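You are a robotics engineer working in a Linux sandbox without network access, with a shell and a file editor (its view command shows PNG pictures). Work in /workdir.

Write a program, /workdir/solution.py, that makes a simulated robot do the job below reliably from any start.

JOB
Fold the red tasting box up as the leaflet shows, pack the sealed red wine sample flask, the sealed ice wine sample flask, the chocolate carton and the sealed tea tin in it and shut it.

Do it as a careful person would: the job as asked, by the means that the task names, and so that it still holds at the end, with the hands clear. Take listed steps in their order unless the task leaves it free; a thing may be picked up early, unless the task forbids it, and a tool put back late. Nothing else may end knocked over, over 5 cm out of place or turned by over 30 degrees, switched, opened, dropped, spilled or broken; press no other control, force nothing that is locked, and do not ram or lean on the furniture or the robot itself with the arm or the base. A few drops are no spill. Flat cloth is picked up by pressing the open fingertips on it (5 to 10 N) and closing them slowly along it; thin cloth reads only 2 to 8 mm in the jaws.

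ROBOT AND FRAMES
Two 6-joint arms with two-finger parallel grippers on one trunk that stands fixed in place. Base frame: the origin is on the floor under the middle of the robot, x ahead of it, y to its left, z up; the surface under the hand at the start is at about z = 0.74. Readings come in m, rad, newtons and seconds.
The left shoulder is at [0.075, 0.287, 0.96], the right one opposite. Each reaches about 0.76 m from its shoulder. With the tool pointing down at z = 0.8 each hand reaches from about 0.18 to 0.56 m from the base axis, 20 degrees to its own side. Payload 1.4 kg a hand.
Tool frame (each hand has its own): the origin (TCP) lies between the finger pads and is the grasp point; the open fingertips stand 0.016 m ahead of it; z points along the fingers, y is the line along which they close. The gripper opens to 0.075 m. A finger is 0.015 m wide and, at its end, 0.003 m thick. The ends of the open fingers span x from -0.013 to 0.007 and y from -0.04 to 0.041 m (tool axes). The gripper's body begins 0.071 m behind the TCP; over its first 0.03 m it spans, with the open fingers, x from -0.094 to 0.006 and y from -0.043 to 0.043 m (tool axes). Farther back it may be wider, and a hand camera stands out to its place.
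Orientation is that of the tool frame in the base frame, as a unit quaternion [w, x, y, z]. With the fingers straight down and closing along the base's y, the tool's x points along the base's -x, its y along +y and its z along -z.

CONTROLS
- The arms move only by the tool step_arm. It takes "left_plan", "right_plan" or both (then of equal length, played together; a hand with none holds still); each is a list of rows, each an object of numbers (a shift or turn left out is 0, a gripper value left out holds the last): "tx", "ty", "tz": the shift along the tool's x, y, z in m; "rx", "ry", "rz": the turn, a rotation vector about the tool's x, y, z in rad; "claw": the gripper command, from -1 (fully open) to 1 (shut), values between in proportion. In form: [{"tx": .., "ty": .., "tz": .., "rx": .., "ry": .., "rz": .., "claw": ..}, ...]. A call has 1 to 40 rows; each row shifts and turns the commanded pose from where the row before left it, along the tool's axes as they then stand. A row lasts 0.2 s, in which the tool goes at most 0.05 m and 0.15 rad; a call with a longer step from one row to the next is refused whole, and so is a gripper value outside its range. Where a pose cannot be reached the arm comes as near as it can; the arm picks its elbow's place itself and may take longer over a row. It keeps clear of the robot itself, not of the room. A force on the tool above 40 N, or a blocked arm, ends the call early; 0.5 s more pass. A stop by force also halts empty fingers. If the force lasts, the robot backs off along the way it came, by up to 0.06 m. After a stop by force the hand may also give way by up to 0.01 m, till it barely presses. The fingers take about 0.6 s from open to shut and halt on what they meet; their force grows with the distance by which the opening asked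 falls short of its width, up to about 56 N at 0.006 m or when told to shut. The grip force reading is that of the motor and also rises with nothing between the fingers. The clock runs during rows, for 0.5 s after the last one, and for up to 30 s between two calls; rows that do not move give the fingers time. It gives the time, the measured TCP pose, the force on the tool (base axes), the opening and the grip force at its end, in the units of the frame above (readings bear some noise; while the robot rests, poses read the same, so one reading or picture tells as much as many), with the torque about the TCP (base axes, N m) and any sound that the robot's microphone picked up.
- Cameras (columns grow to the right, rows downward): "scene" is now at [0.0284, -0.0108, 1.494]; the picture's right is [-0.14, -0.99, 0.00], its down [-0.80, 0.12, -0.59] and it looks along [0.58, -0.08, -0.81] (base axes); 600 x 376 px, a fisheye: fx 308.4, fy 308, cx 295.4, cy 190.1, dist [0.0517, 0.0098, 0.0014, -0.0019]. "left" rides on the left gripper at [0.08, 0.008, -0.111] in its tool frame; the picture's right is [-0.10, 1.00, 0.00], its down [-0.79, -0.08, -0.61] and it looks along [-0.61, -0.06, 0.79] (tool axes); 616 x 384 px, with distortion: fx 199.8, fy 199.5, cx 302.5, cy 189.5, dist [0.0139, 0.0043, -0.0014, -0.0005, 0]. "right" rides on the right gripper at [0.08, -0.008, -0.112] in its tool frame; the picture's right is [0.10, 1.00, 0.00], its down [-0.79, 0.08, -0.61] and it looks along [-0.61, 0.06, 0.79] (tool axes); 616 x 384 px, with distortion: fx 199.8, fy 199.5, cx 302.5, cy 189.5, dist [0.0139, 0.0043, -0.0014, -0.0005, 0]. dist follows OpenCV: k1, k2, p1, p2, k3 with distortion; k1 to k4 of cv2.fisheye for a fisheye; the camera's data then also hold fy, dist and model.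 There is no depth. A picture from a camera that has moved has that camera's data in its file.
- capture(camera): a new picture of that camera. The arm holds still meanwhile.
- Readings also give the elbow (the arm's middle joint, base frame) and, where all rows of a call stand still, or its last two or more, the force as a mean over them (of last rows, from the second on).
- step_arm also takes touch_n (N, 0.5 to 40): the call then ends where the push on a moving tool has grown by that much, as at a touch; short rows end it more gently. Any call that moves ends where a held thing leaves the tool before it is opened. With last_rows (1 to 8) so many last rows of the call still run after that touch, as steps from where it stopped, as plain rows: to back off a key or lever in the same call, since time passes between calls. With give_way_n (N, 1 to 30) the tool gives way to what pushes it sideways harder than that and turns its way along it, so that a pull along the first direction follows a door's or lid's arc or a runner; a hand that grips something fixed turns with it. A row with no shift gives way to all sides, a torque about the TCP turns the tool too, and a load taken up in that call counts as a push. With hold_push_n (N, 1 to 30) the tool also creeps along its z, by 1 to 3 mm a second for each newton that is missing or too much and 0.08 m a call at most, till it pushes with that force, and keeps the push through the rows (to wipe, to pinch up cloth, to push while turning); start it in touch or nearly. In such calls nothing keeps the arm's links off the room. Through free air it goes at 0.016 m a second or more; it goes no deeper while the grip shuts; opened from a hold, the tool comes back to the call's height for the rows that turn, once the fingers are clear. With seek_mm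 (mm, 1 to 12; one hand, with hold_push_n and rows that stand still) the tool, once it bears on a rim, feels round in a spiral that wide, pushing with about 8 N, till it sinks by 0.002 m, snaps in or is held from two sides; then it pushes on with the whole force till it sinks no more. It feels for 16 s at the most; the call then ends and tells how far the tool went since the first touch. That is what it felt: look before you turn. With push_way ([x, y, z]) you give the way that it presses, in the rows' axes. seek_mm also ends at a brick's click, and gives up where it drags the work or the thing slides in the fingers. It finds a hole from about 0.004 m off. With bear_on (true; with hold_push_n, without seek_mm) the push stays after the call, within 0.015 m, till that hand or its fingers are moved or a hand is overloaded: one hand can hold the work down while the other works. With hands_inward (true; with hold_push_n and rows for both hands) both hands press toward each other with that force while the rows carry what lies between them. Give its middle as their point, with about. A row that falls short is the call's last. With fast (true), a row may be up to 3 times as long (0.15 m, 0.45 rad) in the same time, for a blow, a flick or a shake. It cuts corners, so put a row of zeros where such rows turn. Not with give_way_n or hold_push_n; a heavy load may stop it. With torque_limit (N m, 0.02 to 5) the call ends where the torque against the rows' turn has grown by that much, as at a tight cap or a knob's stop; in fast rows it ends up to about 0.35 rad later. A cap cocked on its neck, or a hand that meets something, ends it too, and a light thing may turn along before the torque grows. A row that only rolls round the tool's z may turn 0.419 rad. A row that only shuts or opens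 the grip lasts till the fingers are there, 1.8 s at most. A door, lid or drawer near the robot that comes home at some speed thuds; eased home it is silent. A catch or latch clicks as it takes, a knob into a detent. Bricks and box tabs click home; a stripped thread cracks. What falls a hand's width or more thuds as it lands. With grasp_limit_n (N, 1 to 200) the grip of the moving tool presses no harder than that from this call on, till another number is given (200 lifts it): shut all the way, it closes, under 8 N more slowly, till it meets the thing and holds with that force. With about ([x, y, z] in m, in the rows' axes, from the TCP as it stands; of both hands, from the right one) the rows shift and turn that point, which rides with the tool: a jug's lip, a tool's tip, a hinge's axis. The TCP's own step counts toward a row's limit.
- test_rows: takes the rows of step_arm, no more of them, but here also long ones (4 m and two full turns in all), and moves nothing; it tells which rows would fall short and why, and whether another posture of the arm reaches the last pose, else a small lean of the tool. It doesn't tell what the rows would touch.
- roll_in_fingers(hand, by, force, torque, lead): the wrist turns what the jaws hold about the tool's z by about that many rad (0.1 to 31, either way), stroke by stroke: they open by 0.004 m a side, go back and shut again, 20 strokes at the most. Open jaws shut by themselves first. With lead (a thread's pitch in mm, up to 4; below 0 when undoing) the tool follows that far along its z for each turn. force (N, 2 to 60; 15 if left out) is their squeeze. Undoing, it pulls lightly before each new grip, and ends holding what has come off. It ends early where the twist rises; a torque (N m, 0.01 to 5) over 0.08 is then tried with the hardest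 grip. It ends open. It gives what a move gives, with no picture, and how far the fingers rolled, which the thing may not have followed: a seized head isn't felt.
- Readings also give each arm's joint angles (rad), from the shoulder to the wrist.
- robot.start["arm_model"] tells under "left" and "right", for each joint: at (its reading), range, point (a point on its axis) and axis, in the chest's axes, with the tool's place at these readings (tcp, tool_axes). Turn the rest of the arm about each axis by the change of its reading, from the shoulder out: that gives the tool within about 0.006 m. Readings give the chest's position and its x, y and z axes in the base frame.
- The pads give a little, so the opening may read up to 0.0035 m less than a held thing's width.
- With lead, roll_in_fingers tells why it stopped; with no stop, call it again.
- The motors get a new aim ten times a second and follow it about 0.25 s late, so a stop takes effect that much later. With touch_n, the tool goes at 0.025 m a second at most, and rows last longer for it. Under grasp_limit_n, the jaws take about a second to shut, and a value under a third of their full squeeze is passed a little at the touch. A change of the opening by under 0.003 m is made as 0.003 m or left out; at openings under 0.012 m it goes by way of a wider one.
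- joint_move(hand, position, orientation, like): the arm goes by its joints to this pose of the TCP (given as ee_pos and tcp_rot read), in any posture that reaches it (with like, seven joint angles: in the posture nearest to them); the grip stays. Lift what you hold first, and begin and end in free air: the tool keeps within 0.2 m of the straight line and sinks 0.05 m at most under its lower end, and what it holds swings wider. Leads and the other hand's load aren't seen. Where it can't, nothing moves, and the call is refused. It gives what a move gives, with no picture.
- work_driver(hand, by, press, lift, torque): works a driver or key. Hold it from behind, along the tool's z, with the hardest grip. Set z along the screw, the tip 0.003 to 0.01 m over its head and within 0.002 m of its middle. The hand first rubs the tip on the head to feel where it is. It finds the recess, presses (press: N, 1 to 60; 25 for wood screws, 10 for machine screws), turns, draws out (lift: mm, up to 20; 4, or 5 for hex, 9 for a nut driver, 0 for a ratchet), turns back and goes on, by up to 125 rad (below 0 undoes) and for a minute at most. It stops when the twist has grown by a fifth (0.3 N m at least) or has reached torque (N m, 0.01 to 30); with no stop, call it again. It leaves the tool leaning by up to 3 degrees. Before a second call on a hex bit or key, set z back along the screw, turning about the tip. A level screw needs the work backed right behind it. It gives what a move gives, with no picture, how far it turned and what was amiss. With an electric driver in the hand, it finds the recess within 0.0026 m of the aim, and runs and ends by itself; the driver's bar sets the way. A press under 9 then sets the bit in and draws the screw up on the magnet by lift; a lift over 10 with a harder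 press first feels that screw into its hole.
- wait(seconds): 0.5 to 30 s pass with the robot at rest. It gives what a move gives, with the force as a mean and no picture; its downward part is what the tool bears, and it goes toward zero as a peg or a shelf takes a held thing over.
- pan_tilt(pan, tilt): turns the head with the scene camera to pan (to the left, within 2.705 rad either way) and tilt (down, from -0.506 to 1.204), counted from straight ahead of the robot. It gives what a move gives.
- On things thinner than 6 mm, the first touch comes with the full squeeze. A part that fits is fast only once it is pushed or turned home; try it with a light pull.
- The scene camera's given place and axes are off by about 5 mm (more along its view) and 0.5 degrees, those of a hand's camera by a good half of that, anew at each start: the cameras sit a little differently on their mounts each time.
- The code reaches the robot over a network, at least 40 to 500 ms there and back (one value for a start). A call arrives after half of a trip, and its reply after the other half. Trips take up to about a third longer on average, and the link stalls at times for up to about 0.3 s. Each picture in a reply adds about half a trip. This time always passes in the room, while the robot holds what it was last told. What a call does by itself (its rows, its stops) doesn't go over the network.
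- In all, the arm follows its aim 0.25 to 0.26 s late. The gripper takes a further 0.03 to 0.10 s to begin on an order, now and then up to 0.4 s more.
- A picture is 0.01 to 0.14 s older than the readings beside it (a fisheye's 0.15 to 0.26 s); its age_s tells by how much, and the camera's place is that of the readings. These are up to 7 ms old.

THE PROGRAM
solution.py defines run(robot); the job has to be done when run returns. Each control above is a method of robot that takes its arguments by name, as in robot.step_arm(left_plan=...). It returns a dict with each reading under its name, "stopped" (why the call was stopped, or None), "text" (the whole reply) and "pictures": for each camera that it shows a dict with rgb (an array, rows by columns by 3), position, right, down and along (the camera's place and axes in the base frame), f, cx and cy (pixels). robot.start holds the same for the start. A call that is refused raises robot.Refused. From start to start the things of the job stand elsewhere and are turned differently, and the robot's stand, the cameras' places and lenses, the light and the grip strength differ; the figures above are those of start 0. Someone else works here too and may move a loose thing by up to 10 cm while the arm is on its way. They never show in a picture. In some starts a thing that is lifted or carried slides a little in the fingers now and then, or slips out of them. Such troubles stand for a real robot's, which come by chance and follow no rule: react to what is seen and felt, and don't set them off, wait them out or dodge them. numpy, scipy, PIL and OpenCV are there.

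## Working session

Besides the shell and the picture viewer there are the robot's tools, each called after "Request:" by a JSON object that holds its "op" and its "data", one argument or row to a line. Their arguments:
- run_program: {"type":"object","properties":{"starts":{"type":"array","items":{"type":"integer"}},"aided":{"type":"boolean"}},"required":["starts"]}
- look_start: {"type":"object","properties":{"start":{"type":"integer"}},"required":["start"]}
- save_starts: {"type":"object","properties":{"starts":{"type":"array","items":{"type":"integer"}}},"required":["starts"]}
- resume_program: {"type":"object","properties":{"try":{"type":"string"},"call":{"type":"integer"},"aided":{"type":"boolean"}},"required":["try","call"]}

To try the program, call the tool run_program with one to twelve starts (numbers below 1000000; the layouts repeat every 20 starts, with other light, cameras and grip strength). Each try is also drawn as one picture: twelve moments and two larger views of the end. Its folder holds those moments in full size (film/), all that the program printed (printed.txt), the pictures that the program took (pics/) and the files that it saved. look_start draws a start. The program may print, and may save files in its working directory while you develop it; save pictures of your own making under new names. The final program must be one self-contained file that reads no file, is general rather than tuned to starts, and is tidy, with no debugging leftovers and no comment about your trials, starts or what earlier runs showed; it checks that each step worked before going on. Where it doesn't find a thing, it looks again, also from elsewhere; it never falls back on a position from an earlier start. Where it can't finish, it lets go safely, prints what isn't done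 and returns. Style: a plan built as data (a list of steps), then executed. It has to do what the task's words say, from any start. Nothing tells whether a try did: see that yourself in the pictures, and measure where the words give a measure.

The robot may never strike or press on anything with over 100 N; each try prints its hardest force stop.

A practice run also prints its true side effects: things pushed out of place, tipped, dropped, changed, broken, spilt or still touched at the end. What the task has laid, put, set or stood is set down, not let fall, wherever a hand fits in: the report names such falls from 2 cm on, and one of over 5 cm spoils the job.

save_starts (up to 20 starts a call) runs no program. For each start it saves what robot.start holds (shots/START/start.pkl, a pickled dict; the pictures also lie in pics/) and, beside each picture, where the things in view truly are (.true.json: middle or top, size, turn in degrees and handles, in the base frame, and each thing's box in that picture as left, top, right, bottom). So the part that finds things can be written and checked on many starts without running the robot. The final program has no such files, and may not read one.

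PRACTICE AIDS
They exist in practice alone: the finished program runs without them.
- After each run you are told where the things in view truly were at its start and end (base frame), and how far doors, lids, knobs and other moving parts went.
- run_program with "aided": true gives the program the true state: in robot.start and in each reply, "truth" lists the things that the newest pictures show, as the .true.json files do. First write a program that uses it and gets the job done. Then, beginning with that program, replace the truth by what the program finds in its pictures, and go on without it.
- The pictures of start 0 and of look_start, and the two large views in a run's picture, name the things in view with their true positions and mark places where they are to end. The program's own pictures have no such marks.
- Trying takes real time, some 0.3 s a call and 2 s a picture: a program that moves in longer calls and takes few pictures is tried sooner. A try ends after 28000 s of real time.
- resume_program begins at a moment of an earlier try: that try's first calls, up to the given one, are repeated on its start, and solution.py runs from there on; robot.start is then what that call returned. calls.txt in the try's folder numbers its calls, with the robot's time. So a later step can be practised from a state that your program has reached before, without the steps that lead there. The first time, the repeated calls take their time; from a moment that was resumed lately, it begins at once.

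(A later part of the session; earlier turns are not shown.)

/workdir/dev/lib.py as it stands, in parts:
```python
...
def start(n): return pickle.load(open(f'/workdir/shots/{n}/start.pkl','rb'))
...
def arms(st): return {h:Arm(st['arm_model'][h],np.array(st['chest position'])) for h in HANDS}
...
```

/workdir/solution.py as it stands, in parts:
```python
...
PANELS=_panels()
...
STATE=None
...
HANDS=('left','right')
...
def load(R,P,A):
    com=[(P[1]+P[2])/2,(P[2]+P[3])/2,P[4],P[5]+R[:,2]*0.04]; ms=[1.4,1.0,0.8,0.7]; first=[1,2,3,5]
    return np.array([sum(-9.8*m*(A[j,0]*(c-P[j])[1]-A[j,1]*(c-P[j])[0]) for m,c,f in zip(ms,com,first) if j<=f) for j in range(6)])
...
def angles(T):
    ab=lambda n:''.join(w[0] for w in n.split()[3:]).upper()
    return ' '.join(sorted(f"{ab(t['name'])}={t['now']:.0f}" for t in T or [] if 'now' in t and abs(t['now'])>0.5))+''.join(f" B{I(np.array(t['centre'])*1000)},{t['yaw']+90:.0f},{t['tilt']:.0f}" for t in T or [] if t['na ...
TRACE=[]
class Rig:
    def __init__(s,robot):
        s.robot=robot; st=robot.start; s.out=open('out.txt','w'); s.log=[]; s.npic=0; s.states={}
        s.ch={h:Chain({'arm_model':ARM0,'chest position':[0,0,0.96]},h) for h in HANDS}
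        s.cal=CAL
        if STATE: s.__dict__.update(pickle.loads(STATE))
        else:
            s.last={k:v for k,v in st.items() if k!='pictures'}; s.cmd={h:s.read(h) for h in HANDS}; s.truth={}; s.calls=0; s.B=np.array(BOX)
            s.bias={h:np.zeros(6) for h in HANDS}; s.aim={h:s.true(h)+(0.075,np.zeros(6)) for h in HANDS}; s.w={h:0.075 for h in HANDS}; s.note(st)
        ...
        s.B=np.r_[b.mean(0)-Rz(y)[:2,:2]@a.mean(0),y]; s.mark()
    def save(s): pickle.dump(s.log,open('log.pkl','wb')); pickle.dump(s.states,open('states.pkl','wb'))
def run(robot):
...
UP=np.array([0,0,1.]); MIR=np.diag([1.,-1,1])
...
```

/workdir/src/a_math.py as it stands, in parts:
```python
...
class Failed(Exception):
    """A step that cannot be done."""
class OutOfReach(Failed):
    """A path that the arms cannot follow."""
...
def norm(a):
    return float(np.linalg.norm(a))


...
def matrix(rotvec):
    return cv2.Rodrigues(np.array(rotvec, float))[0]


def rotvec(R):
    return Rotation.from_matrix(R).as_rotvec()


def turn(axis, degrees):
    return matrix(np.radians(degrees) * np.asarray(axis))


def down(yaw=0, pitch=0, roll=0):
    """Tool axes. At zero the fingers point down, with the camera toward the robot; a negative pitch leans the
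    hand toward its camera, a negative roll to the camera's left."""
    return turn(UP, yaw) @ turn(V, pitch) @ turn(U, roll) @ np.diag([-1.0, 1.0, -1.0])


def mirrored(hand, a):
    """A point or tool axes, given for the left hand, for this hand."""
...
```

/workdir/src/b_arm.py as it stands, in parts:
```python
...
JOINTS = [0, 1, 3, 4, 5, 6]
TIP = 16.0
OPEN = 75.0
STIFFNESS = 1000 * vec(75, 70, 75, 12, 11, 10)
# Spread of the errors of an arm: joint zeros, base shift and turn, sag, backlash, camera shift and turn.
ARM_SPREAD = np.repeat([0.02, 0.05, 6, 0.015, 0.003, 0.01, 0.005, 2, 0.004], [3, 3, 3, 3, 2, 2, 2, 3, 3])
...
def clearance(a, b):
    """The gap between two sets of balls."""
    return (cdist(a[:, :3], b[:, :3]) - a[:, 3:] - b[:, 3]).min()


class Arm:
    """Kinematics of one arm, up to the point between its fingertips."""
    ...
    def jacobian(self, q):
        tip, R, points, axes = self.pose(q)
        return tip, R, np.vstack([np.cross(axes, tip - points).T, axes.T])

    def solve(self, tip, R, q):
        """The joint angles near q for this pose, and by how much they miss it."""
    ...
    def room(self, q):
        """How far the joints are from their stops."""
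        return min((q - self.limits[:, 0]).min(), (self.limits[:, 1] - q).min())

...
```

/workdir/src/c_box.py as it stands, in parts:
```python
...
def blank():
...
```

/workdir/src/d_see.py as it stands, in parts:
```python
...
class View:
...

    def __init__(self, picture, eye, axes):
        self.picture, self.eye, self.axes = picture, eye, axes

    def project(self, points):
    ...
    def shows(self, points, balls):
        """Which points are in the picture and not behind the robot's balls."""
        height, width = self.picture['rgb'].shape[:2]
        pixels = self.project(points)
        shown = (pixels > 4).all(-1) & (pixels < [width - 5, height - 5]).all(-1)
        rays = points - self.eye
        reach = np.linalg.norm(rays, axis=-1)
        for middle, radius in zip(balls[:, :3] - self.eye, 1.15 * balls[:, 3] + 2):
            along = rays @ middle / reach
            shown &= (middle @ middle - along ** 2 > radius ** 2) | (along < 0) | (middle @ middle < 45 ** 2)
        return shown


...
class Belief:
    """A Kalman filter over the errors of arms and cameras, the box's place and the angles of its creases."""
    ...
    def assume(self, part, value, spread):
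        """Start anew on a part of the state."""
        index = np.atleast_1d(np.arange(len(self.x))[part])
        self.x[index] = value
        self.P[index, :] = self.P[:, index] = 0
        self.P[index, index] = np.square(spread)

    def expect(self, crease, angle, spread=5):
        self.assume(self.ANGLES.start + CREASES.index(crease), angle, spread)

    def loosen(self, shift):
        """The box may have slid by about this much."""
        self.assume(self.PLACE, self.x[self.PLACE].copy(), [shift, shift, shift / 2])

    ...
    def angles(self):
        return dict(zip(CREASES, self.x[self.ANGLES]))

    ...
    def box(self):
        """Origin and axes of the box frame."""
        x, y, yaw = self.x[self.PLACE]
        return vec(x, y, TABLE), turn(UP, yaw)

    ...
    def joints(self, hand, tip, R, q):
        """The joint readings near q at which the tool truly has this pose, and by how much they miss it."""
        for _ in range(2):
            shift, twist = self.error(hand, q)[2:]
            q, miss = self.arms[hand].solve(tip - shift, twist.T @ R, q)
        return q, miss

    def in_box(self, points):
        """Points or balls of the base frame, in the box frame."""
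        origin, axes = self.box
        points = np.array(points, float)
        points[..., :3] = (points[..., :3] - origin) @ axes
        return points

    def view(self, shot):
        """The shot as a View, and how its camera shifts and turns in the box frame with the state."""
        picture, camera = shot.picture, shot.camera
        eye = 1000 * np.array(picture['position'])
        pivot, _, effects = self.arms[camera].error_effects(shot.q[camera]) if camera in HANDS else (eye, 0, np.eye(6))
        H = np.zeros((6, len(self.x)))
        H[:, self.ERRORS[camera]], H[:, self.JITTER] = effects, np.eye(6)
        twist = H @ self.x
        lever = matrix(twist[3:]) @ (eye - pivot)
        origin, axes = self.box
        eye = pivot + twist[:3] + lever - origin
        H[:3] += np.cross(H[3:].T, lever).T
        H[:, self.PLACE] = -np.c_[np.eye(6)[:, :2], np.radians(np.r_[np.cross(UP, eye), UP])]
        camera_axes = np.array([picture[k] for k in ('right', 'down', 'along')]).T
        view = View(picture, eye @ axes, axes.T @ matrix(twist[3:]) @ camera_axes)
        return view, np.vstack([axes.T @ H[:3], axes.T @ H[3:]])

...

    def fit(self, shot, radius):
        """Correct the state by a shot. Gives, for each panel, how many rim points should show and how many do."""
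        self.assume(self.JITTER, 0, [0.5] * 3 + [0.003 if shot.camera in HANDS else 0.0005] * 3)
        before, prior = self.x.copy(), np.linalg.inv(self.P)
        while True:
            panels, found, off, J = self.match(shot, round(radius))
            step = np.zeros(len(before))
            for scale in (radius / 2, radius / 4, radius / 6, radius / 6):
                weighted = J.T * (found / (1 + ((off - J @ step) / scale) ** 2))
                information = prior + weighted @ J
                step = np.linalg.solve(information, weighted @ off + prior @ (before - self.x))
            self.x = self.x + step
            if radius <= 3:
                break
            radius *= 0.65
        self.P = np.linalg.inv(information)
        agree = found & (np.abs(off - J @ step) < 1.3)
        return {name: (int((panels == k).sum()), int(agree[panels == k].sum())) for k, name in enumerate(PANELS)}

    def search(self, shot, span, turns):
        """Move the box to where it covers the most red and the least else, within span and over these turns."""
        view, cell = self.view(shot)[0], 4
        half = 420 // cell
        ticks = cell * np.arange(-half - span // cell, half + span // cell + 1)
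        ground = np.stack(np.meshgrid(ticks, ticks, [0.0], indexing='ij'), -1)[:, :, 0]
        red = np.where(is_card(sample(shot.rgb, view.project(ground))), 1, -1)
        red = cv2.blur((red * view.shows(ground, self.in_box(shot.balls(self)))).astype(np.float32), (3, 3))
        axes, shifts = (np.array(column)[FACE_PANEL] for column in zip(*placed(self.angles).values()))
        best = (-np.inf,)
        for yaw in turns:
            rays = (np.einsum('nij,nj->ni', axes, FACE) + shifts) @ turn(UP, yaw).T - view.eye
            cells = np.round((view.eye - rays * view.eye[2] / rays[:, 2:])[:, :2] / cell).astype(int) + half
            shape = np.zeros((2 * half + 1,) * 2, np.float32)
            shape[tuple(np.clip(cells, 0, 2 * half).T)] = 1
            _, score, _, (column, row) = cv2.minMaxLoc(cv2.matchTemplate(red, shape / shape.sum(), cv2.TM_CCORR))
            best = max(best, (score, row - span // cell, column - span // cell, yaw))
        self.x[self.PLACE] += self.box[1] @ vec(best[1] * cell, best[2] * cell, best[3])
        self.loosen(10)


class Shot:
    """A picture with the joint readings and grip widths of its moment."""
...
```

```bash
cd /workdir/src
python3 - <<'EOF'
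s=open('d_see.py').read()
s=s.replace("""        reach = np.linalg.norm(rays, axis=-1)
        for middle""","""        reach = np.linalg.norm(rays, axis=-1)
        if self.eye[0] < SHELF_X:
            shown &= self.eye[0] + rays[..., 0] * (SHELF_Z - self.eye[2]) / rays[..., 2] > SHELF_X
        for middle""") if False else s
s=s.replace('''    def __init__(self, picture, eye, axes):
        self.picture, self.eye, self.axes = picture, eye, axes
''','''    def __init__(self, picture, eye, axes, box):
        self.picture, self.eye, self.axes, self.box = picture, eye, axes, box
''').replace('''"""Which points are in the picture and not behind the robot's balls."""''','''"""Which points are in the picture, and neither behind the robot's shelf nor behind these balls."""''').replace("""        reach = np.linalg.norm(rays, axis=-1)
        for middle""","""        reach = np.linalg.norm(rays, axis=-1)
        origin, axes = self.box
        to_shelf = vec(SHELF_X + 10, 0, SHELF_Z) - origin - axes @ self.eye
        if to_shelf[0] > 0:
            shown &= rays @ (np.cross(to_shelf, V) @ axes) > 0
        for middle""").replace("@ camera_axes)\n        return view","@ camera_axes, self.box)\n        return view")
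s=s.replace('''    def search(self, shot''','''    def update(self, shot, radius, tries=8):
        """Fit a shot, from several first guesses if need be. A poor fit changes nothing and gives None."""
        x, P, best = self.x, self.P, (0, None)
        for guess in [x, *np.random.default_rng(0).multivariate_normal(x, P, tries - 1)]:
            self.x, self.P = x.copy(), P.copy()
            counts = self.fit(shot, radius, guess)
            expected, seen = np.sum(list(counts.values()), 0)
            if seen / (expected + 10) > best[0]:
                best = (seen / (expected + 10), counts, self.x, self.P)
            if best[0] > 0.85:
                break
        counts, self.x, self.P = best[1:] if best[0] > 0.55 else (None, x, P)
        return counts

    def search(self, shot''').replace("def fit(self, shot, radius):","def fit(self, shot, radius, guess):").replace("""        before, prior = self.x.copy(), np.linalg.inv(self.P)
""","""        before, prior, self.x = self.x, np.linalg.inv(self.P), guess
""").replace("""        self.P = np.linalg.inv(information)
""","""        P = np.linalg.inv(information)
        self.P = (P + P.T) / 2
""")
open('d_see.py','w').write(s)
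s=open('b_arm.py').read()
s=s.replace("OPEN = 75.0\n","OPEN = 75.0\nSHELF_X, SHELF_Z = 168, 865\n")
open('b_arm.py','w').write(s)
EOF
cat > e_rig.py <<'EOF'
# ---------------------------------------------------------------- moving

# Where the fingertips are to be in the base frame, the grip's width (None: as it is), and the force and torque
# with which they are to press there.
Aim = namedtuple('Aim', 'tip R width wrench')
NO_PUSH = np.zeros(6)


def blend(a, b, part):
    return Aim(a.tip + (b.tip - a.tip) * part, a.R @ matrix(rotvec(a.R.T @ b.R) * part),
               a.width + (b.width - a.width) * part, a.wrench + (b.wrench - a.wrench) * part)


class Rig:
    """The robot, with what is known of its errors and of the box."""

    def __init__(self, robot):
        self.robot, self.reply = robot, robot.start
        self.arms = {h: Arm(robot.start['arm_model'][h], np.array(robot.start['chest position'])) for h in HANDS}
        self.belief = Belief(self.arms)
        self.bias = {h: np.zeros(6) for h in HANDS}
        self.command = {h: self.read(h) for h in HANDS}
        self.aim = {h: Aim(*self.tool(h), self.width(h), NO_PUSH) for h in HANDS}

    def call(self, control, **arguments):
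        reply = getattr(self.robot, control)(**arguments)
        if 'left_ee_pos' in reply:
            self.reply = reply
        return reply

    def read(self, hand):
        w, x, y, z = self.reply[hand + '_tcp_rot']
        R = Rotation.from_quat([x, y, z, w]).as_matrix()
        return 1000 * np.array(self.reply[hand + '_ee_pos']) + TIP * R[:, 2], R

    def q(self, hand):
        return self.arms[hand].solve(*self.read(hand), np.array(self.reply[hand + '_joint angles'])[JOINTS])[0]

    def width(self, hand):
        return 1000 * self.reply[hand + '_gripper_width']

    def tool(self, hand):
        return self.belief.tool(hand, self.q(hand))

    def at(self, hand, point=(0, 0, 0)):
        """Where a point of the tool, given from the tip, truly is in the box frame."""
        tip, R = self.tool(hand)
        return self.belief.in_box(tip + R @ point)

    def pose(self, place, R, width=None, point=(0, 0, 0), force=(0, 0, 0)):
        """The Aim that puts a point of the tool at a place and presses there, all given in the box frame."""
        origin, axes = self.belief.box
        lever, force = axes @ R @ point, axes @ force
        return Aim(origin + axes @ place - lever, axes @ R, width, np.r_[force, np.cross(lever, force)])

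    def route(self, paths, step, swing):
        """Cut the hands' paths into rows. Gives each hand's aims and commands, row by row."""
        aims, q = dict(self.aim), {h: self.q(h) for h in HANDS}
        balls = {h: self.belief.balls(h, q[h], aims[h].width) for h in HANDS}
        least_gap = min(3, clearance(*balls.values()) - 3)
        rows = {h: [] for h in paths}
        for k in range(max(map(len, paths.values()))):
            goals = {h: path[min(k, len(path) - 1)] for h, path in paths.items()}
            goals = {h: g._replace(width=aims[h].width) if g.width is None else g for h, g in goals.items()}
            count = int(np.ceil(max(max(norm(g.tip - aims[h].tip) / step, norm(rotvec(aims[h].R.T @ g.R)) / swing,
                                        norm((g.wrench - aims[h].wrench)[:3]) / 2.5, 1) for h, g in goals.items())))
            for i in range(count):
                for h, goal in goals.items():
                    aim, arm = blend(aims[h], goal, (i + 1) / count), self.arms[h]
                    q[h], miss = self.belief.joints(h, aim.tip, aim.R, q[h])
                    command = q[h] + self.bias[h] + arm.jacobian(q[h])[2].T @ aim.wrench / STIFFNESS
                    balls[h] = self.belief.balls(h, q[h], aim.width)
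                    off_shelf = np.hypot(*np.maximum(balls[h][:, [0, 2]] - [SHELF_X, SHELF_Z], 0).T) - balls[h][:, 3]
                    if miss > 1 or arm.room(command) < 0.012 or off_shelf.min() < 5:
                        raise OutOfReach(f'the {h} hand cannot reach {self.belief.in_box(aim.tip).round()}')
                    rows[h].append((aim, arm.pose(command)[:2]))
                if clearance(*balls.values()) < least_gap:
                    raise OutOfReach('the hands would meet')
            aims.update(goals)
        return rows

    def go(self, paths, step=30, swing=0.11, **options):
        """Take each hand through its list of aims, both in step, by at most step (mm) and swing (rad) a row."""
        rows = self.route(paths, step, swing)
        while any(rows.values()):
            plans, command = {h + '_plan': [] for h in rows}, dict(self.command)
            for h in rows:
                for aim, (tip, R) in rows[h][:40]:
                    last_tip, last_R = command[h]
                    shift = (tip - last_tip - TIP * (R - last_R)[:, 2]) @ last_R / 1000
                    values = [*shift, *rotvec(last_R.T @ R), np.clip(1 - 2 * aim.width / OPEN, -1, 1)]
                    plans[h + '_plan'].append(dict(zip(('tx', 'ty', 'tz', 'rx', 'ry', 'rz', 'claw'), map(float, values))))
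                    command[h] = tip, R
            reply = self.call('step_arm', **plans, **options)
            self.command = command
            for h in rows:
                self.aim[h], rows[h] = rows[h][:40][-1][0], rows[h][40:]
            if reply['stopped'] or 'out of reach' in reply['text']:
                for h in HANDS if reply['stopped'] else rows:
                    self.command[h], self.aim[h] = self.read(h), Aim(*self.tool(h), self.aim[h].width, NO_PUSH)
                raise Failed(f"a move was cut short ({reply['stopped'] or 'out of reach'})")

    def settle(self, *hands, within=1.5, tries=2):
        """Work off what sag and friction leave between free hands and their aims."""
        for _ in range(tries):
            off = [h for h in hands if norm(self.tool(h)[0] - self.aim[h].tip) > within]
            if not off:
                return
            for h in off:
                q = self.q(h)
                wanted = self.belief.joints(h, self.aim[h].tip, self.aim[h].R, q)[0]
                self.bias[h] = np.clip(self.bias[h] + 0.8 * (wanted - q), -0.04, 0.04)
            self.go({h: [self.aim[h]] for h in off})

    def wait(self, seconds):
        self.call('wait', seconds=seconds)

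    def shoot(self, camera):
        picture = self.call('capture', camera=camera)['pictures'][camera]
        return Shot(camera, picture, {h: self.q(h) for h in HANDS}, {h: self.width(h) for h in HANDS})

    def look(self, camera, radius=8):
        return self.belief.update(self.shoot(camera), radius)

    def raised(self, hand, height):
        """The hand's aim, without push and at least this high over the table."""
        aim = self.aim[hand]
        return aim._replace(tip=vec(*aim.tip[:2], max(aim.tip[2], TABLE + height)), wrench=NO_PUSH)

    def over(self, hand, goal, height=85):
        """A path up to this height, across and down to the goal."""
        return [self.raised(hand, height), goal._replace(tip=vec(*goal.tip[:2], max(goal.tip[2], TABLE + height))), goal]


EOF
cat > f_steps.py <<'EOF'
# ---------------------------------------------------------------- getting ready

# Poses of the left hand (ahead of the box, to its side, height, yaw, pitch, roll) from which it looks at the blank.
LOOKOUTS = [(20, 170, 130, -45, -15, 0), (-30, 130, 70, 20, -25, 0), (90, 130, 60, -10, -5, -25),
            (40, 170, 60, -10, -10, 20), (20, 110, 60, -60, -35, 0), (-40, 120, 60, -90, 0, 20),
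            (60, 130, 70, -100, 0, -20), (40, 130, 70, -135, -10, 15), (0, 150, 90, -60, -15, 0)]


def parked(hand):
    return Aim(vec(300, 430 * SIGN[hand], 930), down(0, -10), None, NO_PUSH)


def park(rig, *hands):
    rig.go({h: [rig.raised(h, 130), parked(h)] for h in hands or HANDS}, step=40)


def calibrate(rig):
    """Find the blank, and learn from its outline where the hands truly are."""
    park(rig)
    rig.call('pan_tilt', pan=0, tilt=1.05)
    rig.wait(0.5)
    belief, shot = rig.belief, rig.shoot('scene')
    belief.assume(belief.PLACE, (400, 0, 0), 10)
    belief.search(shot, 240, range(-180, 180, 3))
    if not belief.update(shot, 8):
        raise Failed('the flat box is not to be seen')
    origin = np.clip(belief.box[0], (350, -70, TABLE), (400, 70, TABLE))
    for *place, yaw, pitch, roll in LOOKOUTS:
        try:
            rig.go({h: [Aim(origin + mirrored(h, place), mirrored(h, down(yaw, pitch, roll)), 0, NO_PUSH)] * 3
                    for h in HANDS}, swing=0.13)
        except OutOfReach as e:
            rig.say(e)
            continue
        for h in HANDS:
            rig.look(h, 28)


EOF
cd ..
cat > dev/harness.py <<'EOF'
import pickle, traceback
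DRY=False
def I(v): return ','.join(str(int(round(x))) for x in v)
def AB(n): return ''.join(w[0] for w in n.replace('red tasting box ','').replace('lid wing','wing').split()).upper()
def tang(T): return ' '.join(sorted(f"{AB(t['name'])}={t['now']:.0f}" for t in T or [] if 'now' in t and abs(t['now'])>2))+''.join(f" B{I(np.array(t['centre'])*1000)},{t['yaw']+90:.0f},{t.get('tilt',0):.0f}" for t in T or [] if t['name']=='red tasting box')
class Dev(Rig):
    def __init__(s,robot):
        s.io=dict(out=open('out.txt','w'),log=[],states={},T=None)
        if STATE:
            d=pickle.loads(STATE); A={}
            for h in HANDS: A[h]=Arm.__new__(Arm); A[h].__dict__.update(d['arms'][h])
            b=Belief(A); b.__dict__.update(d['belief']); d.update(arms=A,belief=b,aim={h:Aim(*a) for h,a in d['aim'].items()},robot=robot); s.__dict__.update(d)
        else: s.calls=0; Rig.__init__(s,robot)
    def mark(s):
        d={k:v for k,v in s.__dict__.items() if k not in('io','robot')}
        d.update(arms={h:a.__dict__ for h,a in s.arms.items()},belief={k:v for k,v in s.belief.__dict__.items() if k!='arms'},aim={h:tuple(a) for h,a in s.aim.items()},reply={k:v for k,v in s.reply.items() if k not in('pictures','truth')})
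        s.io['states'][s.calls]=pickle.dumps(d)
    def say(s,*a): print(*a,file=s.io['out'],flush=True)
    def call(s,control,**k):
        s.mark(); r=Rig.call(s,control,**k); s.calls+=1
        if r.get('truth'): s.io['T']=r['truth']
        return r
    def show(s,*hs,tag=''):
        o=f'#{s.calls} {tag}'
        for h in hs:
            t=s.at(h); o+=f" {h[0]} {I(t)} e {I(t-s.belief.in_box(s.aim[h].tip))} F {I(s.reply[h+'_contact_force'])} w{s.width(h):.0f}"
        s.say(o,'|',tang(s.io['T']))
    def shoot(s,camera):
        sh=Rig.shoot(s,camera); s.io['log'].append(dict(call=s.calls,shot=(camera,sh.picture,sh.q,sh.widths),x=s.belief.x.copy(),P=s.belief.P.copy(),truth=s.io['T'])); return sh
    def look(s,camera,*a,**k):
        if DRY: s.calls+=1; return {n:(50,50) for n in PANELS}
        r=Rig.look(s,camera,*a,**k); s.io['log'][-1].update(x1=s.belief.x.copy(),counts=r)
        if not r: s.say(f'#{s.calls} look {camera} FAILED')
        return r
    def tell(s,tag=''):
        s.say(f"#{s.calls} [{tag}] t={s.reply['time']:.0f} est",' '.join(sorted(f'{AB(n)}={a:.0f}' for n,a in s.belief.angles.items() if abs(a)>2)),'B'+I(s.belief.x[Belief.PLACE]),'| true',tang(s.io['T']))
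    def cheat(s):
        for t in s.io['T'] or []:
            n=t['name'].replace('red tasting box ','').replace('lid wing','wing').replace('lid tuck','tuck').replace('tuck flap','tuck')
            if 'now' in t and n in CREASES: s.belief.expect(n,t['now'],2)
def run(robot):
    np.set_printoptions(suppress=True,linewidth=200,precision=2)
    g=Dev(robot)
    try: main(g)
    except Exception: g.say(f'#{g.calls}',' / '.join(l.strip() for l in traceback.format_exc().splitlines() if 'File' in l and 'line' in l)[-300:],traceback.format_exc().splitlines()[-1])
    g.mark(); pickle.dump(g.io['log'],open('log.pkl','wb')); pickle.dump(g.io['states'],open('states.pkl','wb'))
EOF
cat > dev/mk.py <<'EOF'
# mk.py exp1,exp2 [RUN CALL]
import sys,pickle,glob
st=None
if len(sys.argv)>2: st=pickle.load(open(glob.glob(f'/workdir/runs/{sys.argv[2]}*/states.pkl')[0],'rb'))[int(sys.argv[3])]
rd=lambda n:open(f'/workdir/dev/{n}.py').read()
open('/workdir/solution.py','w').write(''.join(open(f).read() for f in sorted(glob.glob('/workdir/src/*.py')))+f'\nSTATE={st!r}\n'+rd('harness')+''.join(rd(n) for n in sys.argv[1].split(',')))
EOF
cat > dev/dry.py <<'EOF'
# kinematic dry run of solution.py: dry.py [start]
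import os,sys; os.makedirs('/tmp/dry',exist_ok=True); os.chdir('/tmp/dry')
exec(compile(open('/workdir/solution.py').read(),'solution.py','exec'))
DRY=True
class Fake:
    class Refused(Exception): pass
    def __init__(s,n):
        s.start=pickle.load(open(f'/workdir/shots/{n}/start.pkl','rb')); s.r={k:v for k,v in s.start.items() if k not in('arm_model',)}
        g=Dev(s); s.a=g.arms; s.c=dict(g.command); s.r.update(g.reply); s.r.update(stopped=None,text='')
    def step_arm(s,**k):
        for h in HANDS:
            if h+'_plan' not in k: continue
            p,R=s.c[h]; p=p-TIP*R[:,2]; q=np.array(s.r[h+'_joint angles'])[JOINTS]; n=len(k[h+'_plan'])
            for w in k[h+'_plan']:
                t=np.array([w['tx'],w['ty'],w['tz']]); r=[w['rx'],w['ry'],w['rz']]; assert norm(t)<=0.05 and norm(r)<=0.15,(t,r)
                p=p+R@t*1000; R=R@matrix(r); q=s.a[h].solve(p+TIP*R[:,2],R,q)[0]
            s.c[h]=(p+TIP*R[:,2],R); s.r.update({h+'_ee_pos':p/1000,h+'_tcp_rot':np.roll(Rotation.from_matrix(R).as_quat(),1),h+'_joint angles':np.insert(q,2,0),h+'_gripper_width':(1-w['claw'])*0.0375})
        s.r['time']+=0.2*n+0.7; return dict(s.r)
    def wait(s,seconds): s.r['time']+=seconds; return dict(s.r)
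    def pan_tilt(s,**k): return dict(s.r)
    def capture(s,camera): return dict(pictures=s.start['pictures'])
_go=Dev.go
def go(s,paths,*a,**k):
    _go(s,paths,*a,**k)
    for h in paths:
        q=s.belief.joints(h,*s.aim[h][:2],s.q(h))[0]; p,R=s.arms[h].pose(q)[:2]
        s.robot.r.update({h+'_ee_pos':(p-TIP*R[:,2])/1000,h+'_tcp_rot':np.roll(Rotation.from_matrix(R).as_quat(),1),h+'_joint angles':np.insert(q,2,0)})
    s.reply=dict(s.robot.r)
Dev.go=go
if __name__=='__main__':
  for n in sys.argv[1:] or [11]:
    f=Fake(n); t0=f.r['time']; run(f)
    print(n,''.join(l for l in open('out.txt') if '|' not in l),'sim s',round(f.r['time']-t0))
EOF
cat > dev/prim.py <<'EOF'
class Hold:
    def __init__(s,rig,hand,place,R): s.rig,s.hand,s.place,s.R=rig,hand,vec(*place,2),R
    def above(s): return s.rig.pose(s.place+UP*7,s.R,0)
    def press(s,f=12,side=vec(0,0,0)): return s.rig.pose(s.place,s.R,0,force=side-f*UP)
class Flap:
    def __init__(s,rig,h,H,d,L,R0):
        s.rig,s.h,s.H,s.d,s.L,s.R0=rig,h,vec(*H,0),vec(*d,0),L,R0; s.ax=np.cross(s.d,UP)
        s.at=-2*np.sign(R0[:,1]@s.d)*V+6*U*np.clip(-R0[2,0]*10,-1,1)
    def rad(s,a): return s.d*cos(a)+UP*sin(a)
    def P(s,p,lean,F=(0,0,0)): return s.rig.pose(s.H+p,turn(s.ax,lean)@s.R0,0,s.at,F)
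def approach(g,f,hold):
    h,o=f.h,hold.hand
    g.go({h:g.over(h,f.P(f.d*(f.L+11)+UP*8,15)),o:g.over(o,hold.above())})
    g.settle(h,o,within=2.5,tries=1)
    g.go({o:[hold.press(0),hold.press(16)]},step=6)
    g.belief.loosen(2); g.look(h); g.go({h:[f.P(f.d*(f.L+9)+UP*5,15)]})
def lift(g,f,hold,top=72,F=9):
    h,o,d,L=f.h,hold.hand,f.d,f.L
    for k in range(4):
        g.settle(h,within=2.5)
        g.go({h:[f.P(d*(L+6),15,-2*UP),f.P(d*L,15,-3*d-2*UP),f.P(d*L,15,-F*d-2*UP)],o:[hold.press(16),hold.press(16),hold.press(16,d*F*0.7)]},step=5); g.show(h)
        A=[a for a in [0,3,7,12,19,28,38,48,60,72,84,96] if a<=top]
        g.go({h:[f.P(L*f.rad(a),15+a*0.15,-F*(1-a/240)*f.rad(a)+min(3,1+a*0.3)*f.rad(a+90)) for a in A],o:[hold.press(16,d*F*0.7*(1-a/120)) for a in A]},step=20); g.show(h)
        t=g.at(h,f.at)-f.H
        if np.hypot(t@d,t[2])>L-9: return
        g.say('lost')
        g.go({h:[f.P(d*(L+12)+UP*55,15),f.P(d*(L+11)+UP*6,15)],o:[hold.press(16)]})
    raise Failed('no lift')
def overfold(g,f,hold,to,secs,back=30,ft=3.5):
    h,o,d,L=f.h,hold.hand,f.d,f.L; r=L-13
    g.go({h:[f.P((L+6)*f.rad(55),15),f.P(d*(L+8)+UP*30,-5),f.P(d*(L+3)+UP*13,-back)],o:[hold.press(10)]})
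    path=[f.P(L*f.rad(a)-13*f.rad(75),-back,min(2.5,(a-33)*0.1)*f.rad(a+90)) for a in (33,47,61,75)]+[f.P(r*f.rad(a)+UP,-back,2.5*f.rad(a+90)) for a in np.linspace(75,to,6)[1:]]
    path.append(f.P(r*f.rad(to)+UP,-back,ft*f.rad(to+90)))
    g.go({h:path},step=12); g.wait(secs); g.show(h)
    g.go({h:[f.P((r+3)*f.rad(a),-back) for a in (to-25,100,45)]},step=20); g.show(h)
EOF
cat > dev/e5.py <<'EOF'
def main(g):
    calibrate(g); g.tell('cal')
    h='left'; hold=Hold(g,'right',(10,-38),down(52,-35)); f=Flap(g,h,(0,106),(0,1),51,down(0))
    approach(g,f,hold); lift(g,f,hold); overfold(g,f,hold,142,6)
    g.belief.expect('left side',75,15); g.look('scene'); g.tell('side'); g.look('left'); g.look('right'); g.tell('side')
EOF
python3 dev/mk.py prim,e5; python3 dev/dry.py 8 12 16 7 2
```

```text
8 the hands would meet
the right hand cannot reach [  66. -122.   69.]
 sim s 50
12 the hands would meet
 sim s 52
16 the hands would meet
 sim s 51
7 the hands would meet
the right hand cannot reach [  84. -107.   69.]
 sim s 49
2 the hands would meet
the left hand cannot reach [-18. 141.  68.]
the right hand cannot reach [  19. -112.   70.]
#22 File "solution.py", line 762, in run / File "solution.py", line 803, in main / File "solution.py", line 777, in approach / File "/workdir/dev/dry.py", line 24, in go / File "solution.py", line 628, in go / File "solution.py", line 619, in route OutOfReach: the left hand cannot reach [ -0. 170.  85.]
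 sim s 19
```

Request:
{"op": "run_program", "data": {
  "starts": [8,12,16,7],
  "aided": true
}}

```text
start 8: the program ran to its end; ended at 63 s after 43 calls; force stops 0; side effects: tasting box is still touched; picture: runs/013_start8/film.png
truly, at the start (base frame, m): red tasting box middle [0.406, 0.012, 0.741], turned -95.0 degrees; sealed red wine sample flask middle [0.348, 0.291, 0.75], turned -89.0 degrees; red tasting box inside top [0.408, 0.012, 0.742], turned -95.0 degrees; sealed ice wine sample flask middle [0.5, 0.269, 0.75], turned -99.0 degrees; chocolate carton middle [0.305, -0.2, 0.75], turned 175.0 degrees; sealed tea tin middle [0.508, -0.208, 0.751], turned 47.0 degrees; red tasting box left front ear middle [0.327, 0.152, 0.741], turned to -0.0 degrees (shut 90.0, open 0.0); red tasting box right front ear middle [0.303, -0.11, 0.741], turned to -0.0 degrees (shut 90.0, open 0.0); red tasting box wall top middle [0.288, 0.023, 0.741], turned to -0.0 degrees (shut 90.0, open 0.0); red tasting box front wall middle [0.316, 0.021, 0.741], turned to -0.0 degrees (shut 90.0, open 0.0); red tasting box left side middle [0.419, 0.144, 0.741], turned to 0.0 degrees (shut 90.0, open 0.0); red tasting box inner wall middle [0.26, 0.026, 0.741], turned to -0.0 degrees (shut 90.0, open 0.0); red tasting box right side middle [0.394, -0.119, 0.741], turned to 0.0 degrees (shut 90.0, open 0.0); red tasting box left back ear middle [0.508, 0.135, 0.741], turned to 0.0 degrees (shut 90.0, open 0.0); red tasting box back wall middle [0.497, 0.004, 0.741], turned to -0.0 degrees (shut 90.0, open 0.0); red tasting box right back ear middle [0.484, -0.127, 0.741], turned to 0.0 degrees (shut 90.0, open 0.0)
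truly, at the end (base frame, m): red tasting box middle [0.407, 0.013, 0.741], turned -95.0 degrees; sealed red wine sample flask middle [0.348, 0.291, 0.75], turned -89.0 degrees; red tasting box inside top [0.408, 0.013, 0.742], turned -95.0 degrees; sealed ice wine sample flask middle [0.5, 0.269, 0.75], turned -99.0 degrees; chocolate carton middle [0.305, -0.2, 0.75], turned 175.0 degrees; red tasting box left side middle [0.418, 0.132, 0.763], turned to 59.5 degrees (shut 90.0, open 0.0); red tasting box right side middle [0.395, -0.118, 0.741], turned to 0.0 degrees (shut 90.0, open 0.0); red tasting box back wall middle [0.497, 0.005, 0.741], turned to 0.0 degrees (shut 90.0, open 0.0); red tasting box left front ear middle [0.327, 0.14, 0.763], turned to 0.0 degrees (shut 90.0, open 0.0); red tasting box left back ear middle [0.507, 0.124, 0.763], turned to 0.0 degrees (shut 90.0, open 0.0); red tasting box front wall middle [0.317, 0.021, 0.741], turned to -0.0 degrees (shut 90.0, open 0.0); red tasting box right back ear middle [0.485, -0.126, 0.741], turned to 0.0 degrees (shut 90.0, open 0.0); red tasting box right front ear middle [0.304, -0.11, 0.741], turned to -0.0 degrees (shut 90.0, open 0.0); red tasting box wall top middle [0.288, 0.024, 0.741], turned to -0.0 degrees (shut 90.0, open 0.0); red tasting box inner wall middle [0.261, 0.026, 0.741], turned to -0.0 degrees (shut 90.0, open 0.0); red tasting box lid middle [0.584, -0.003, 0.741], turned to -0.0 degrees (shut 90.0, open 0.0)
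truly, parts that move: red tasting box left front ear turns from 90 (shut) to 0 (open) degrees: -0 at the start, -0 to -0 on the way, 0 at the end; red tasting box right front ear turns from 90 (shut) to 0 (open) degrees: -0 at the start, -0 to -0 on the way, -0 at the end; red tasting box wall top turns from 90 (shut) to 0 (open) degrees: -0 at the start, -0 to -0 on the way, -0 at the end; red tasting box front wall turns from 90 (shut) to 0 (open) degrees: -0 at the start, -0 to -0 on the way, -0 at the end; red tasting box left side turns from 90 (shut) to 0 (open) degrees: 0 at the start, 0 to 112.8 on the way, 59.5 at the end; red tasting box inner wall turns from 90 (shut) to 0 (open) degrees: -0 at the start, -0 to -0 on the way, -0 at the end; red tasting box right side turns from 90 (shut) to 0 (open) degrees: 0 at the start, 0 to 0 on the way, 0 at the end; red tasting box left back ear turns from 90 (shut) to 0 (open) degrees: 0 at the start, 0 to 0 on the way, 0 at the end

start 12: the program ran to its end; ended at 69 s after 47 calls; force stops 0; side effects: tasting box is still touched; picture: runs/013_start12/film.png
truly, at the start (base frame, m): red tasting box middle [0.338, -0.012, 0.741], turned -82.0 degrees; sealed red wine sample flask middle [0.321, 0.216, 0.75], turned -82.0 degrees; red tasting box inside top [0.339, -0.012, 0.742], turned -82.0 degrees; sealed ice wine sample flask middle [0.493, 0.22, 0.75], turned -78.0 degrees; chocolate carton middle [0.377, -0.298, 0.75], turned -161.0 degrees; sealed tea tin middle [0.555, -0.214, 0.751], turned 147.0 degrees; red tasting box left side middle [0.32, 0.119, 0.741], turned to 0.0 degrees (shut 90.0, open 0.0); red tasting box left back ear middle [0.41, 0.131, 0.741], turned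 to 0.0 degrees (shut 90.0, open 0.0); red tasting box left front ear middle [0.23, 0.106, 0.741], turned to -0.0 degrees (shut 90.0, open 0.0); red tasting box left lid wing middle [0.501, 0.133, 0.741], turned to 0.0 degrees (shut 90.0, open 0.0); red tasting box right front ear middle [0.265, -0.155, 0.741], turned to -0.0 degrees (shut 90.0, open 0.0); red tasting box back wall middle [0.428, 0.0, 0.741], turned to -0.0 degrees (shut 90.0, open 0.0); red tasting box right side middle [0.356, -0.143, 0.741], turned to 0.0 degrees (shut 90.0, open 0.0); red tasting box front wall middle [0.248, -0.024, 0.741], turned to -0.0 degrees (shut 90.0, open 0.0); red tasting box lid middle [0.514, 0.012, 0.741], turned to -0.0 degrees (shut 90.0, open 0.0); red tasting box wall top middle [0.22, -0.028, 0.741], turned to -0.0 degrees (shut 90.0, open 0.0)
truly, at the end (base frame, m): red tasting box middle [0.339, -0.011, 0.741], turned -82.0 degrees; sealed red wine sample flask middle [0.321, 0.216, 0.75], turned -82.0 degrees; red tasting box inside top [0.34, -0.011, 0.742], turned -82.0 degrees; sealed ice wine sample flask middle [0.493, 0.22, 0.75], turned -78.0 degrees; chocolate carton middle [0.377, -0.298, 0.75], turned -161.0 degrees; sealed tea tin middle [0.555, -0.214, 0.751], turned 147.0 degrees; red tasting box left side middle [0.323, 0.107, 0.764], turned to 60.3 degrees (shut 90.0, open 0.0); red tasting box right side middle [0.357, -0.142, 0.741], turned to 0.0 degrees (shut 90.0, open 0.0); red tasting box back wall middle [0.429, 0.002, 0.741], turned to 0.0 degrees (shut 90.0, open 0.0); red tasting box left front ear middle [0.232, 0.094, 0.763], turned to 0.0 degrees (shut 90.0, open 0.0); red tasting box left back ear middle [0.412, 0.119, 0.763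], turned to 0.0 degrees (shut 90.0, open 0.0); red tasting box front wall middle [0.249, -0.023, 0.741], turned to -0.0 degrees (shut 90.0, open 0.0); red tasting box right back ear middle [0.446, -0.129, 0.741], turned to 0.0 degrees (shut 90.0, open 0.0); red tasting box right front ear middle [0.266, -0.154, 0.741], turned to -0.0 degrees (shut 90.0, open 0.0); red tasting box wall top middle [0.221, -0.027, 0.741], turned to -0.0 degrees (shut 90.0, open 0.0); red tasting box inner wall middle [0.193, -0.031, 0.741], turned to -0.0 degrees (shut 90.0, open 0.0)
truly, parts that move: red tasting box left side turns from 90 (shut) to 0 (open) degrees: 0 at the start, 0 to 111.7 on the way, 60.3 at the end; red tasting box left back ear turns from 90 (shut) to 0 (open) degrees: 0 at the start, 0 to 0 on the way, 0 at the end; red tasting box left front ear turns from 90 (shut) to 0 (open) degrees: -0 at the start, -0 to -0 on the way, 0 at the end; red tasting box left lid wing turns from 90 (shut) to 0 (open) degrees: 0 at the start, 0 to 0 on the way, 0 at the end; red tasting box right front ear turns from 90 (shut) to 0 (open) degrees: -0 at the start, -0 to -0 on the way, -0 at the end; red tasting box back wall turns from 90 (shut) to 0 (open) degrees: -0 at the start, -0 to -0 on the way, 0 at the end; red tasting box right side turns from 90 (shut) to 0 (open) degrees: 0 at the start, 0 to 0 on the way, 0 at the end; red tasting box front wall turns from 90 (shut) to 0 (open) degrees: -0 at the start, -0 to -0 on the way, -0 at the end

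start 16: the program ran to its end; ended at 13 s after 8 calls; force stops 0; side effects: none; picture: runs/013_start16/film.png
truly, at the start (base frame, m): red tasting box middle [0.338, -0.015, 0.741], turned -95.0 degrees; sealed red wine sample flask middle [0.312, 0.226, 0.75], turned 146.0 degrees; red tasting box inside top [0.339, -0.015, 0.742], turned -95.0 degrees; sealed ice wine sample flask middle [0.506, 0.222, 0.75], turned -106.0 degrees; chocolate carton middle [0.28, -0.269, 0.75], turned 10.0 degrees; sealed tea tin middle [0.49, -0.231, 0.751], turned 15.0 degrees; red tasting box right side middle [0.327, -0.147, 0.741], turned to 0.0 degrees (shut 90.0, open 0.0); red tasting box left side middle [0.348, 0.116, 0.741], turned to 0.0 degrees (shut 90.0, open 0.0); red tasting box right front ear middle [0.236, -0.14, 0.741], turned to -0.0 degrees (shut 90.0, open 0.0); red tasting box left back ear middle [0.438, 0.109, 0.741], turned to 0.0 degrees (shut 90.0, open 0.0); red tasting box left front ear middle [0.257, 0.123, 0.741], turned to -0.0 degrees (shut 90.0, open 0.0); red tasting box right back ear middle [0.417, -0.154, 0.741], turned to 0.0 degrees (shut 90.0, open 0.0); red tasting box front wall middle [0.247, -0.008, 0.741], turned to -0.0 degrees (shut 90.0, open 0.0); red tasting box wall top middle [0.219, -0.006, 0.741], turned to -0.0 degrees (shut 90.0, open 0.0); red tasting box back wall middle [0.428, -0.023, 0.741], turned to -0.0 degrees (shut 90.0, open 0.0); red tasting box inner wall middle [0.191, -0.004, 0.741], turned to -0.0 degrees (shut 90.0, open 0.0)
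truly, at the end (base frame, m): red tasting box middle [0.338, -0.015, 0.741], turned -95.0 degrees; sealed red wine sample flask middle [0.312, 0.226, 0.75], turned 146.0 degrees; red tasting box inside top [0.339, -0.015, 0.742], turned -95.0 degrees; sealed ice wine sample flask middle [0.506, 0.222, 0.75], turned -106.0 degrees; chocolate carton middle [0.28, -0.269, 0.75], turned 10.0 degrees; sealed tea tin middle [0.49, -0.231, 0.751], turned 15.0 degrees; red tasting box left side middle [0.348, 0.116, 0.741], turned to 0.0 degrees (shut 90.0, open 0.0); red tasting box right side middle [0.327, -0.147, 0.741], turned to 0.0 degrees (shut 90.0, open 0.0); red tasting box right back ear middle [0.417, -0.154, 0.741], turned to 0.0 degrees (shut 90.0, open 0.0); red tasting box left back ear middle [0.438, 0.109, 0.741], turned to 0.0 degrees (shut 90.0, open 0.0); red tasting box left front ear middle [0.257, 0.123, 0.741], turned to -0.0 degrees (shut 90.0, open 0.0); red tasting box right front ear middle [0.236, -0.14, 0.741], turned to -0.0 degrees (shut 90.0, open 0.0); red tasting box right lid wing middle [0.509, -0.151, 0.741], turned to 0.0 degrees (shut 90.0, open 0.0); red tasting box back wall middle [0.428, -0.023, 0.741], turned to -0.0 degrees (shut 90.0, open 0.0); red tasting box left lid wing middle [0.528, 0.092, 0.741], turned to 0.0 degrees (shut 90.0, open 0.0); red tasting box front wall middle [0.247, -0.008, 0.741], turned to -0.0 degrees (shut 90.0, open 0.0)
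truly, parts that move: red tasting box right side turns from 90 (shut) to 0 (open) degrees: 0 at the start, 0 to 0 on the way, 0 at the end; red tasting box left side turns from 90 (shut) to 0 (open) degrees: 0 at the start, 0 to 0 on the way, 0 at the end; red tasting box right front ear turns from 90 (shut) to 0 (open) degrees: -0 at the start, -0 to -0 on the way, -0 at the end; red tasting box left back ear turns from 90 (shut) to 0 (open) degrees: 0 at the start, 0 to 0 on the way, 0 at the end; red tasting box left front ear turns from 90 (shut) to 0 (open) degrees: -0 at the start, -0 to -0 on the way, -0 at the end; red tasting box right back ear turns from 90 (shut) to 0 (open) degrees: 0 at the start, 0 to 0 on the way, 0 at the end; red tasting box front wall turns from 90 (shut) to 0 (open) degrees: -0 at the start, -0 to -0 on the way, -0 at the end; red tasting box wall top turns from 90 (shut) to 0 (open) degrees: -0 at the start, -0 to -0 on the way, -0 at the end

start 7: the program ran to its end; ended at 78 s after 41 calls; force stops 0; side effects: tasting box is still touched; picture: runs/013_start7/film.png
truly, at the start (base frame, m): red tasting box middle [0.406, 0.021, 0.741], turned -109.0 degrees; sealed red wine sample flask middle [0.313, 0.277, 0.75], turned -99.0 degrees; red tasting box inside top [0.407, 0.02, 0.742], turned -109.0 degrees; sealed ice wine sample flask middle [0.493, 0.282, 0.75], turned -98.0 degrees; chocolate carton middle [0.307, -0.217, 0.75], turned -22.0 degrees; sealed tea tin middle [0.498, -0.226, 0.751], turned 124.0 degrees; red tasting box right side middle [0.362, -0.104, 0.741], turned to 0.0 degrees (shut 90.0, open 0.0); red tasting box right front ear middle [0.276, -0.074, 0.741], turned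 to -0.0 degrees (shut 90.0, open 0.0); red tasting box right back ear middle [0.447, -0.133, 0.741], turned to 0.0 degrees (shut 90.0, open 0.0); red tasting box front wall middle [0.32, 0.051, 0.741], turned to -0.0 degrees (shut 90.0, open 0.0); red tasting box left front ear middle [0.362, 0.175, 0.741], turned to -0.0 degrees (shut 90.0, open 0.0); red tasting box wall top middle [0.293, 0.06, 0.741], turned to -0.0 degrees (shut 90.0, open 0.0); red tasting box inner wall middle [0.267, 0.069, 0.741], turned to -0.0 degrees (shut 90.0, open 0.0); red tasting box back wall middle [0.491, -0.009, 0.741], turned to -0.0 degrees (shut 90.0, open 0.0); red tasting box left side middle [0.449, 0.146, 0.741], turned to 0.0 degrees (shut 90.0, open 0.0); red tasting box right lid wing middle [0.537, -0.154, 0.741], turned to 0.0 degrees (shut 90.0, open 0.0)
truly, at the end (base frame, m): red tasting box middle [0.406, 0.021, 0.741], turned -109.0 degrees; sealed red wine sample flask middle [0.313, 0.277, 0.75], turned -99.0 degrees; red tasting box inside top [0.407, 0.021, 0.742], turned -109.0 degrees; sealed ice wine sample flask middle [0.493, 0.282, 0.75], turned -98.0 degrees; chocolate carton middle [0.307, -0.217, 0.75], turned -22.0 degrees; sealed tea tin middle [0.498, -0.226, 0.751], turned 124.0 degrees; red tasting box left side middle [0.442, 0.125, 0.767], turned to 82.0 degrees (shut 90.0, open 0.0); red tasting box right side middle [0.363, -0.103, 0.741], turned to 0.0 degrees (shut 90.0, open 0.0); red tasting box left back ear middle [0.527, 0.096, 0.766], turned to -1.0 degrees (shut 90.0, open 0.0); red tasting box back wall middle [0.492, -0.008, 0.741], turned to 0.0 degrees (shut 90.0, open 0.0); red tasting box left front ear middle [0.356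, 0.155, 0.766], turned to -1.0 degrees (shut 90.0, open 0.0); red tasting box front wall middle [0.321, 0.051, 0.741], turned to -0.0 degrees (shut 90.0, open 0.0); red tasting box right back ear middle [0.448, -0.132, 0.741], turned to 0.0 degrees (shut 90.0, open 0.0); red tasting box right front ear middle [0.277, -0.073, 0.741], turned to 0.0 degrees (shut 90.0, open 0.0); red tasting box wall top middle [0.294, 0.06, 0.741], turned to -0.0 degrees (shut 90.0, open 0.0); red tasting box inner wall middle [0.267, 0.069, 0.741], turned to -0.0 degrees (shut 90.0, open 0.0)
truly, parts that move: red tasting box right side turns from 90 (shut) to 0 (open) degrees: 0 at the start, 0 to 0 on the way, 0 at the end; red tasting box right front ear turns from 90 (shut) to 0 (open) degrees: -0 at the start, -0 to -0 on the way, 0 at the end; red tasting box right back ear turns from 90 (shut) to 0 (open) degrees: 0 at the start, 0 to 0 on the way, 0 at the end; red tasting box front wall turns from 90 (shut) to 0 (open) degrees: -0 at the start, -0 to -0 on the way, -0 at the end; red tasting box left front ear turns from 90 (shut) to 0 (open) degrees: -0 at the start, -4.2 to -0 on the way, -1 at the end; red tasting box wall top turns from 90 (shut) to 0 (open) degrees: -0 at the start, -0 to -0 on the way, -0 at the end; red tasting box inner wall turns from 90 (shut) to 0 (open) degrees: -0 at the start, -0 to -0 on the way, -0 at the end; red tasting box back wall turns from 90 (shut) to 0 (open) degrees: -0 at the start, -0 to -0 on the way, 0 at the end
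```

```bash
cd /workdir; for d in $(ls -d runs/*/ | tail -4); do echo $d; cut -c1-200 $d/out.txt; done
```

```text
runs/013_start12/
the hands would meet
#28 [cal] t=31 est  B339,-10,8 | true  B338,-12,741,8,0
#34  l 1,155,1 e 1,-4,1 F -1,8,3 w0 |  B339,-12,741,8,0
#35  l 9,93,33 e 9,-31,-16 F 0,-1,-1 w0 | LS=18 B339,-11,741,8,0
lost
#37  l 1,158,4 e 1,-1,3 F -4,11,4 w0 | LS=21 B339,-11,741,8,0
#38  l 1,100,37 e 1,-24,-12 F -4,2,1 w0 | LS=107 B339,-11,741,8,0
lost
#42  l 1,115,9 e 1,-43,9 F -4,3,4 w0 | LS=98 B339,-11,741,8,0
#43  l 9,99,34 e 9,-25,-15 F -1,3,0 w0 | LS=110 B339,-11,741,8,0
lost
#45  l 12,113,2 e 12,-46,1 F -2,2,3 w0 | LS=105 B339,-11,741,8,0
#46  l 8,98,34 e 8,-26,-16 F 0,3,0 w0 | LS=112 B339,-11,741,8,0
lost
#47 File "solution.py", line 762, in run / File "solution.py", line 803, in main / File "solution.py", line 792, in lift <run_path>.Failed: no lift
runs/013_start16/
#7 olution.py", line 801, in main / File "solution.py", line 708, in calibrate / File "solution.py", line 638, in go / File "solution.py", line 738, in call / File "solution.py", line 570, in call / F
runs/013_start7/
the hands would meet
the right hand cannot reach [  87. -103.   69.]
#25 [cal] t=40 est  B407,24,-19 | true  B406,21,741,-19,0
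#33  l 2,155,2 e 2,-4,1 F 3,9,2 w0 |  B406,21,741,-19,0
#34  l 1,121,51 e 1,-2,1 F -3,7,5 w0 | LS=71 B406,21,741,-19,0
#37  l 1,81,23 e 1,3,-1 F 2,2,2 w0 | LBE=-4 LFE=-4 LS=140 B406,21,741,-19,0
#38  l 2,138,30 e 2,1,2 F -5,0,0 w0 | LS=82 B406,21,741,-19,0
#39 [side] t=76 est LS=82 B407,24,-19 | true LS=82 B406,21,741,-19,0
#41 [side] t=76 est LS=83 B407,24,-19 | true LS=82 B406,21,741,-19,0
runs/013_start8/
the hands would meet
the left hand cannot reach [ 38. 134.  69.]
#25 [cal] t=27 est  B404,13,-5 | true  B406,12,741,-5,0
#31  l 0,153,2 e 0,-6,1 F 2,7,3 w0 |  B407,13,741,-5,0
#32  l 3,96,31 e 3,-28,-18 F -4,2,1 w0 | LS=17 B407,13,741,-5,0
lost
#34  l 1,158,2 e 1,-1,2 F 4,7,2 w0 | LS=17 B407,13,741,-5,0
#35  l 0,101,39 e 0,-22,-10 F -4,3,3 w0 | LS=104 B407,13,741,-5,0
lost
#37  l 3,121,2 e 3,-38,2 F -1,2,1 w0 | LS=97 B407,13,741,-5,0
#38  l 2,101,31 e 2,-22,-18 F -4,5,0 w0 | LS=109 B407,13,741,-5,0
lost
#41  l 1,118,2 e 1,-41,1 F 2,0,5 w0 | LS=101 B407,13,741,-5,0
#42  l 0,99,29 e 0,-25,-20 F -3,4,0 w0 | LS=113 B407,13,741,-5,0
lost
#43 File "solution.py", line 762, in run / File "solution.py", line 803, in main / File "solution.py", line 792, in lift <run_path>.Failed: no lift
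```

```bash
cd /workdir; cut -c200-600 runs/013_start16/out.txt
```

```text
(no output)
```

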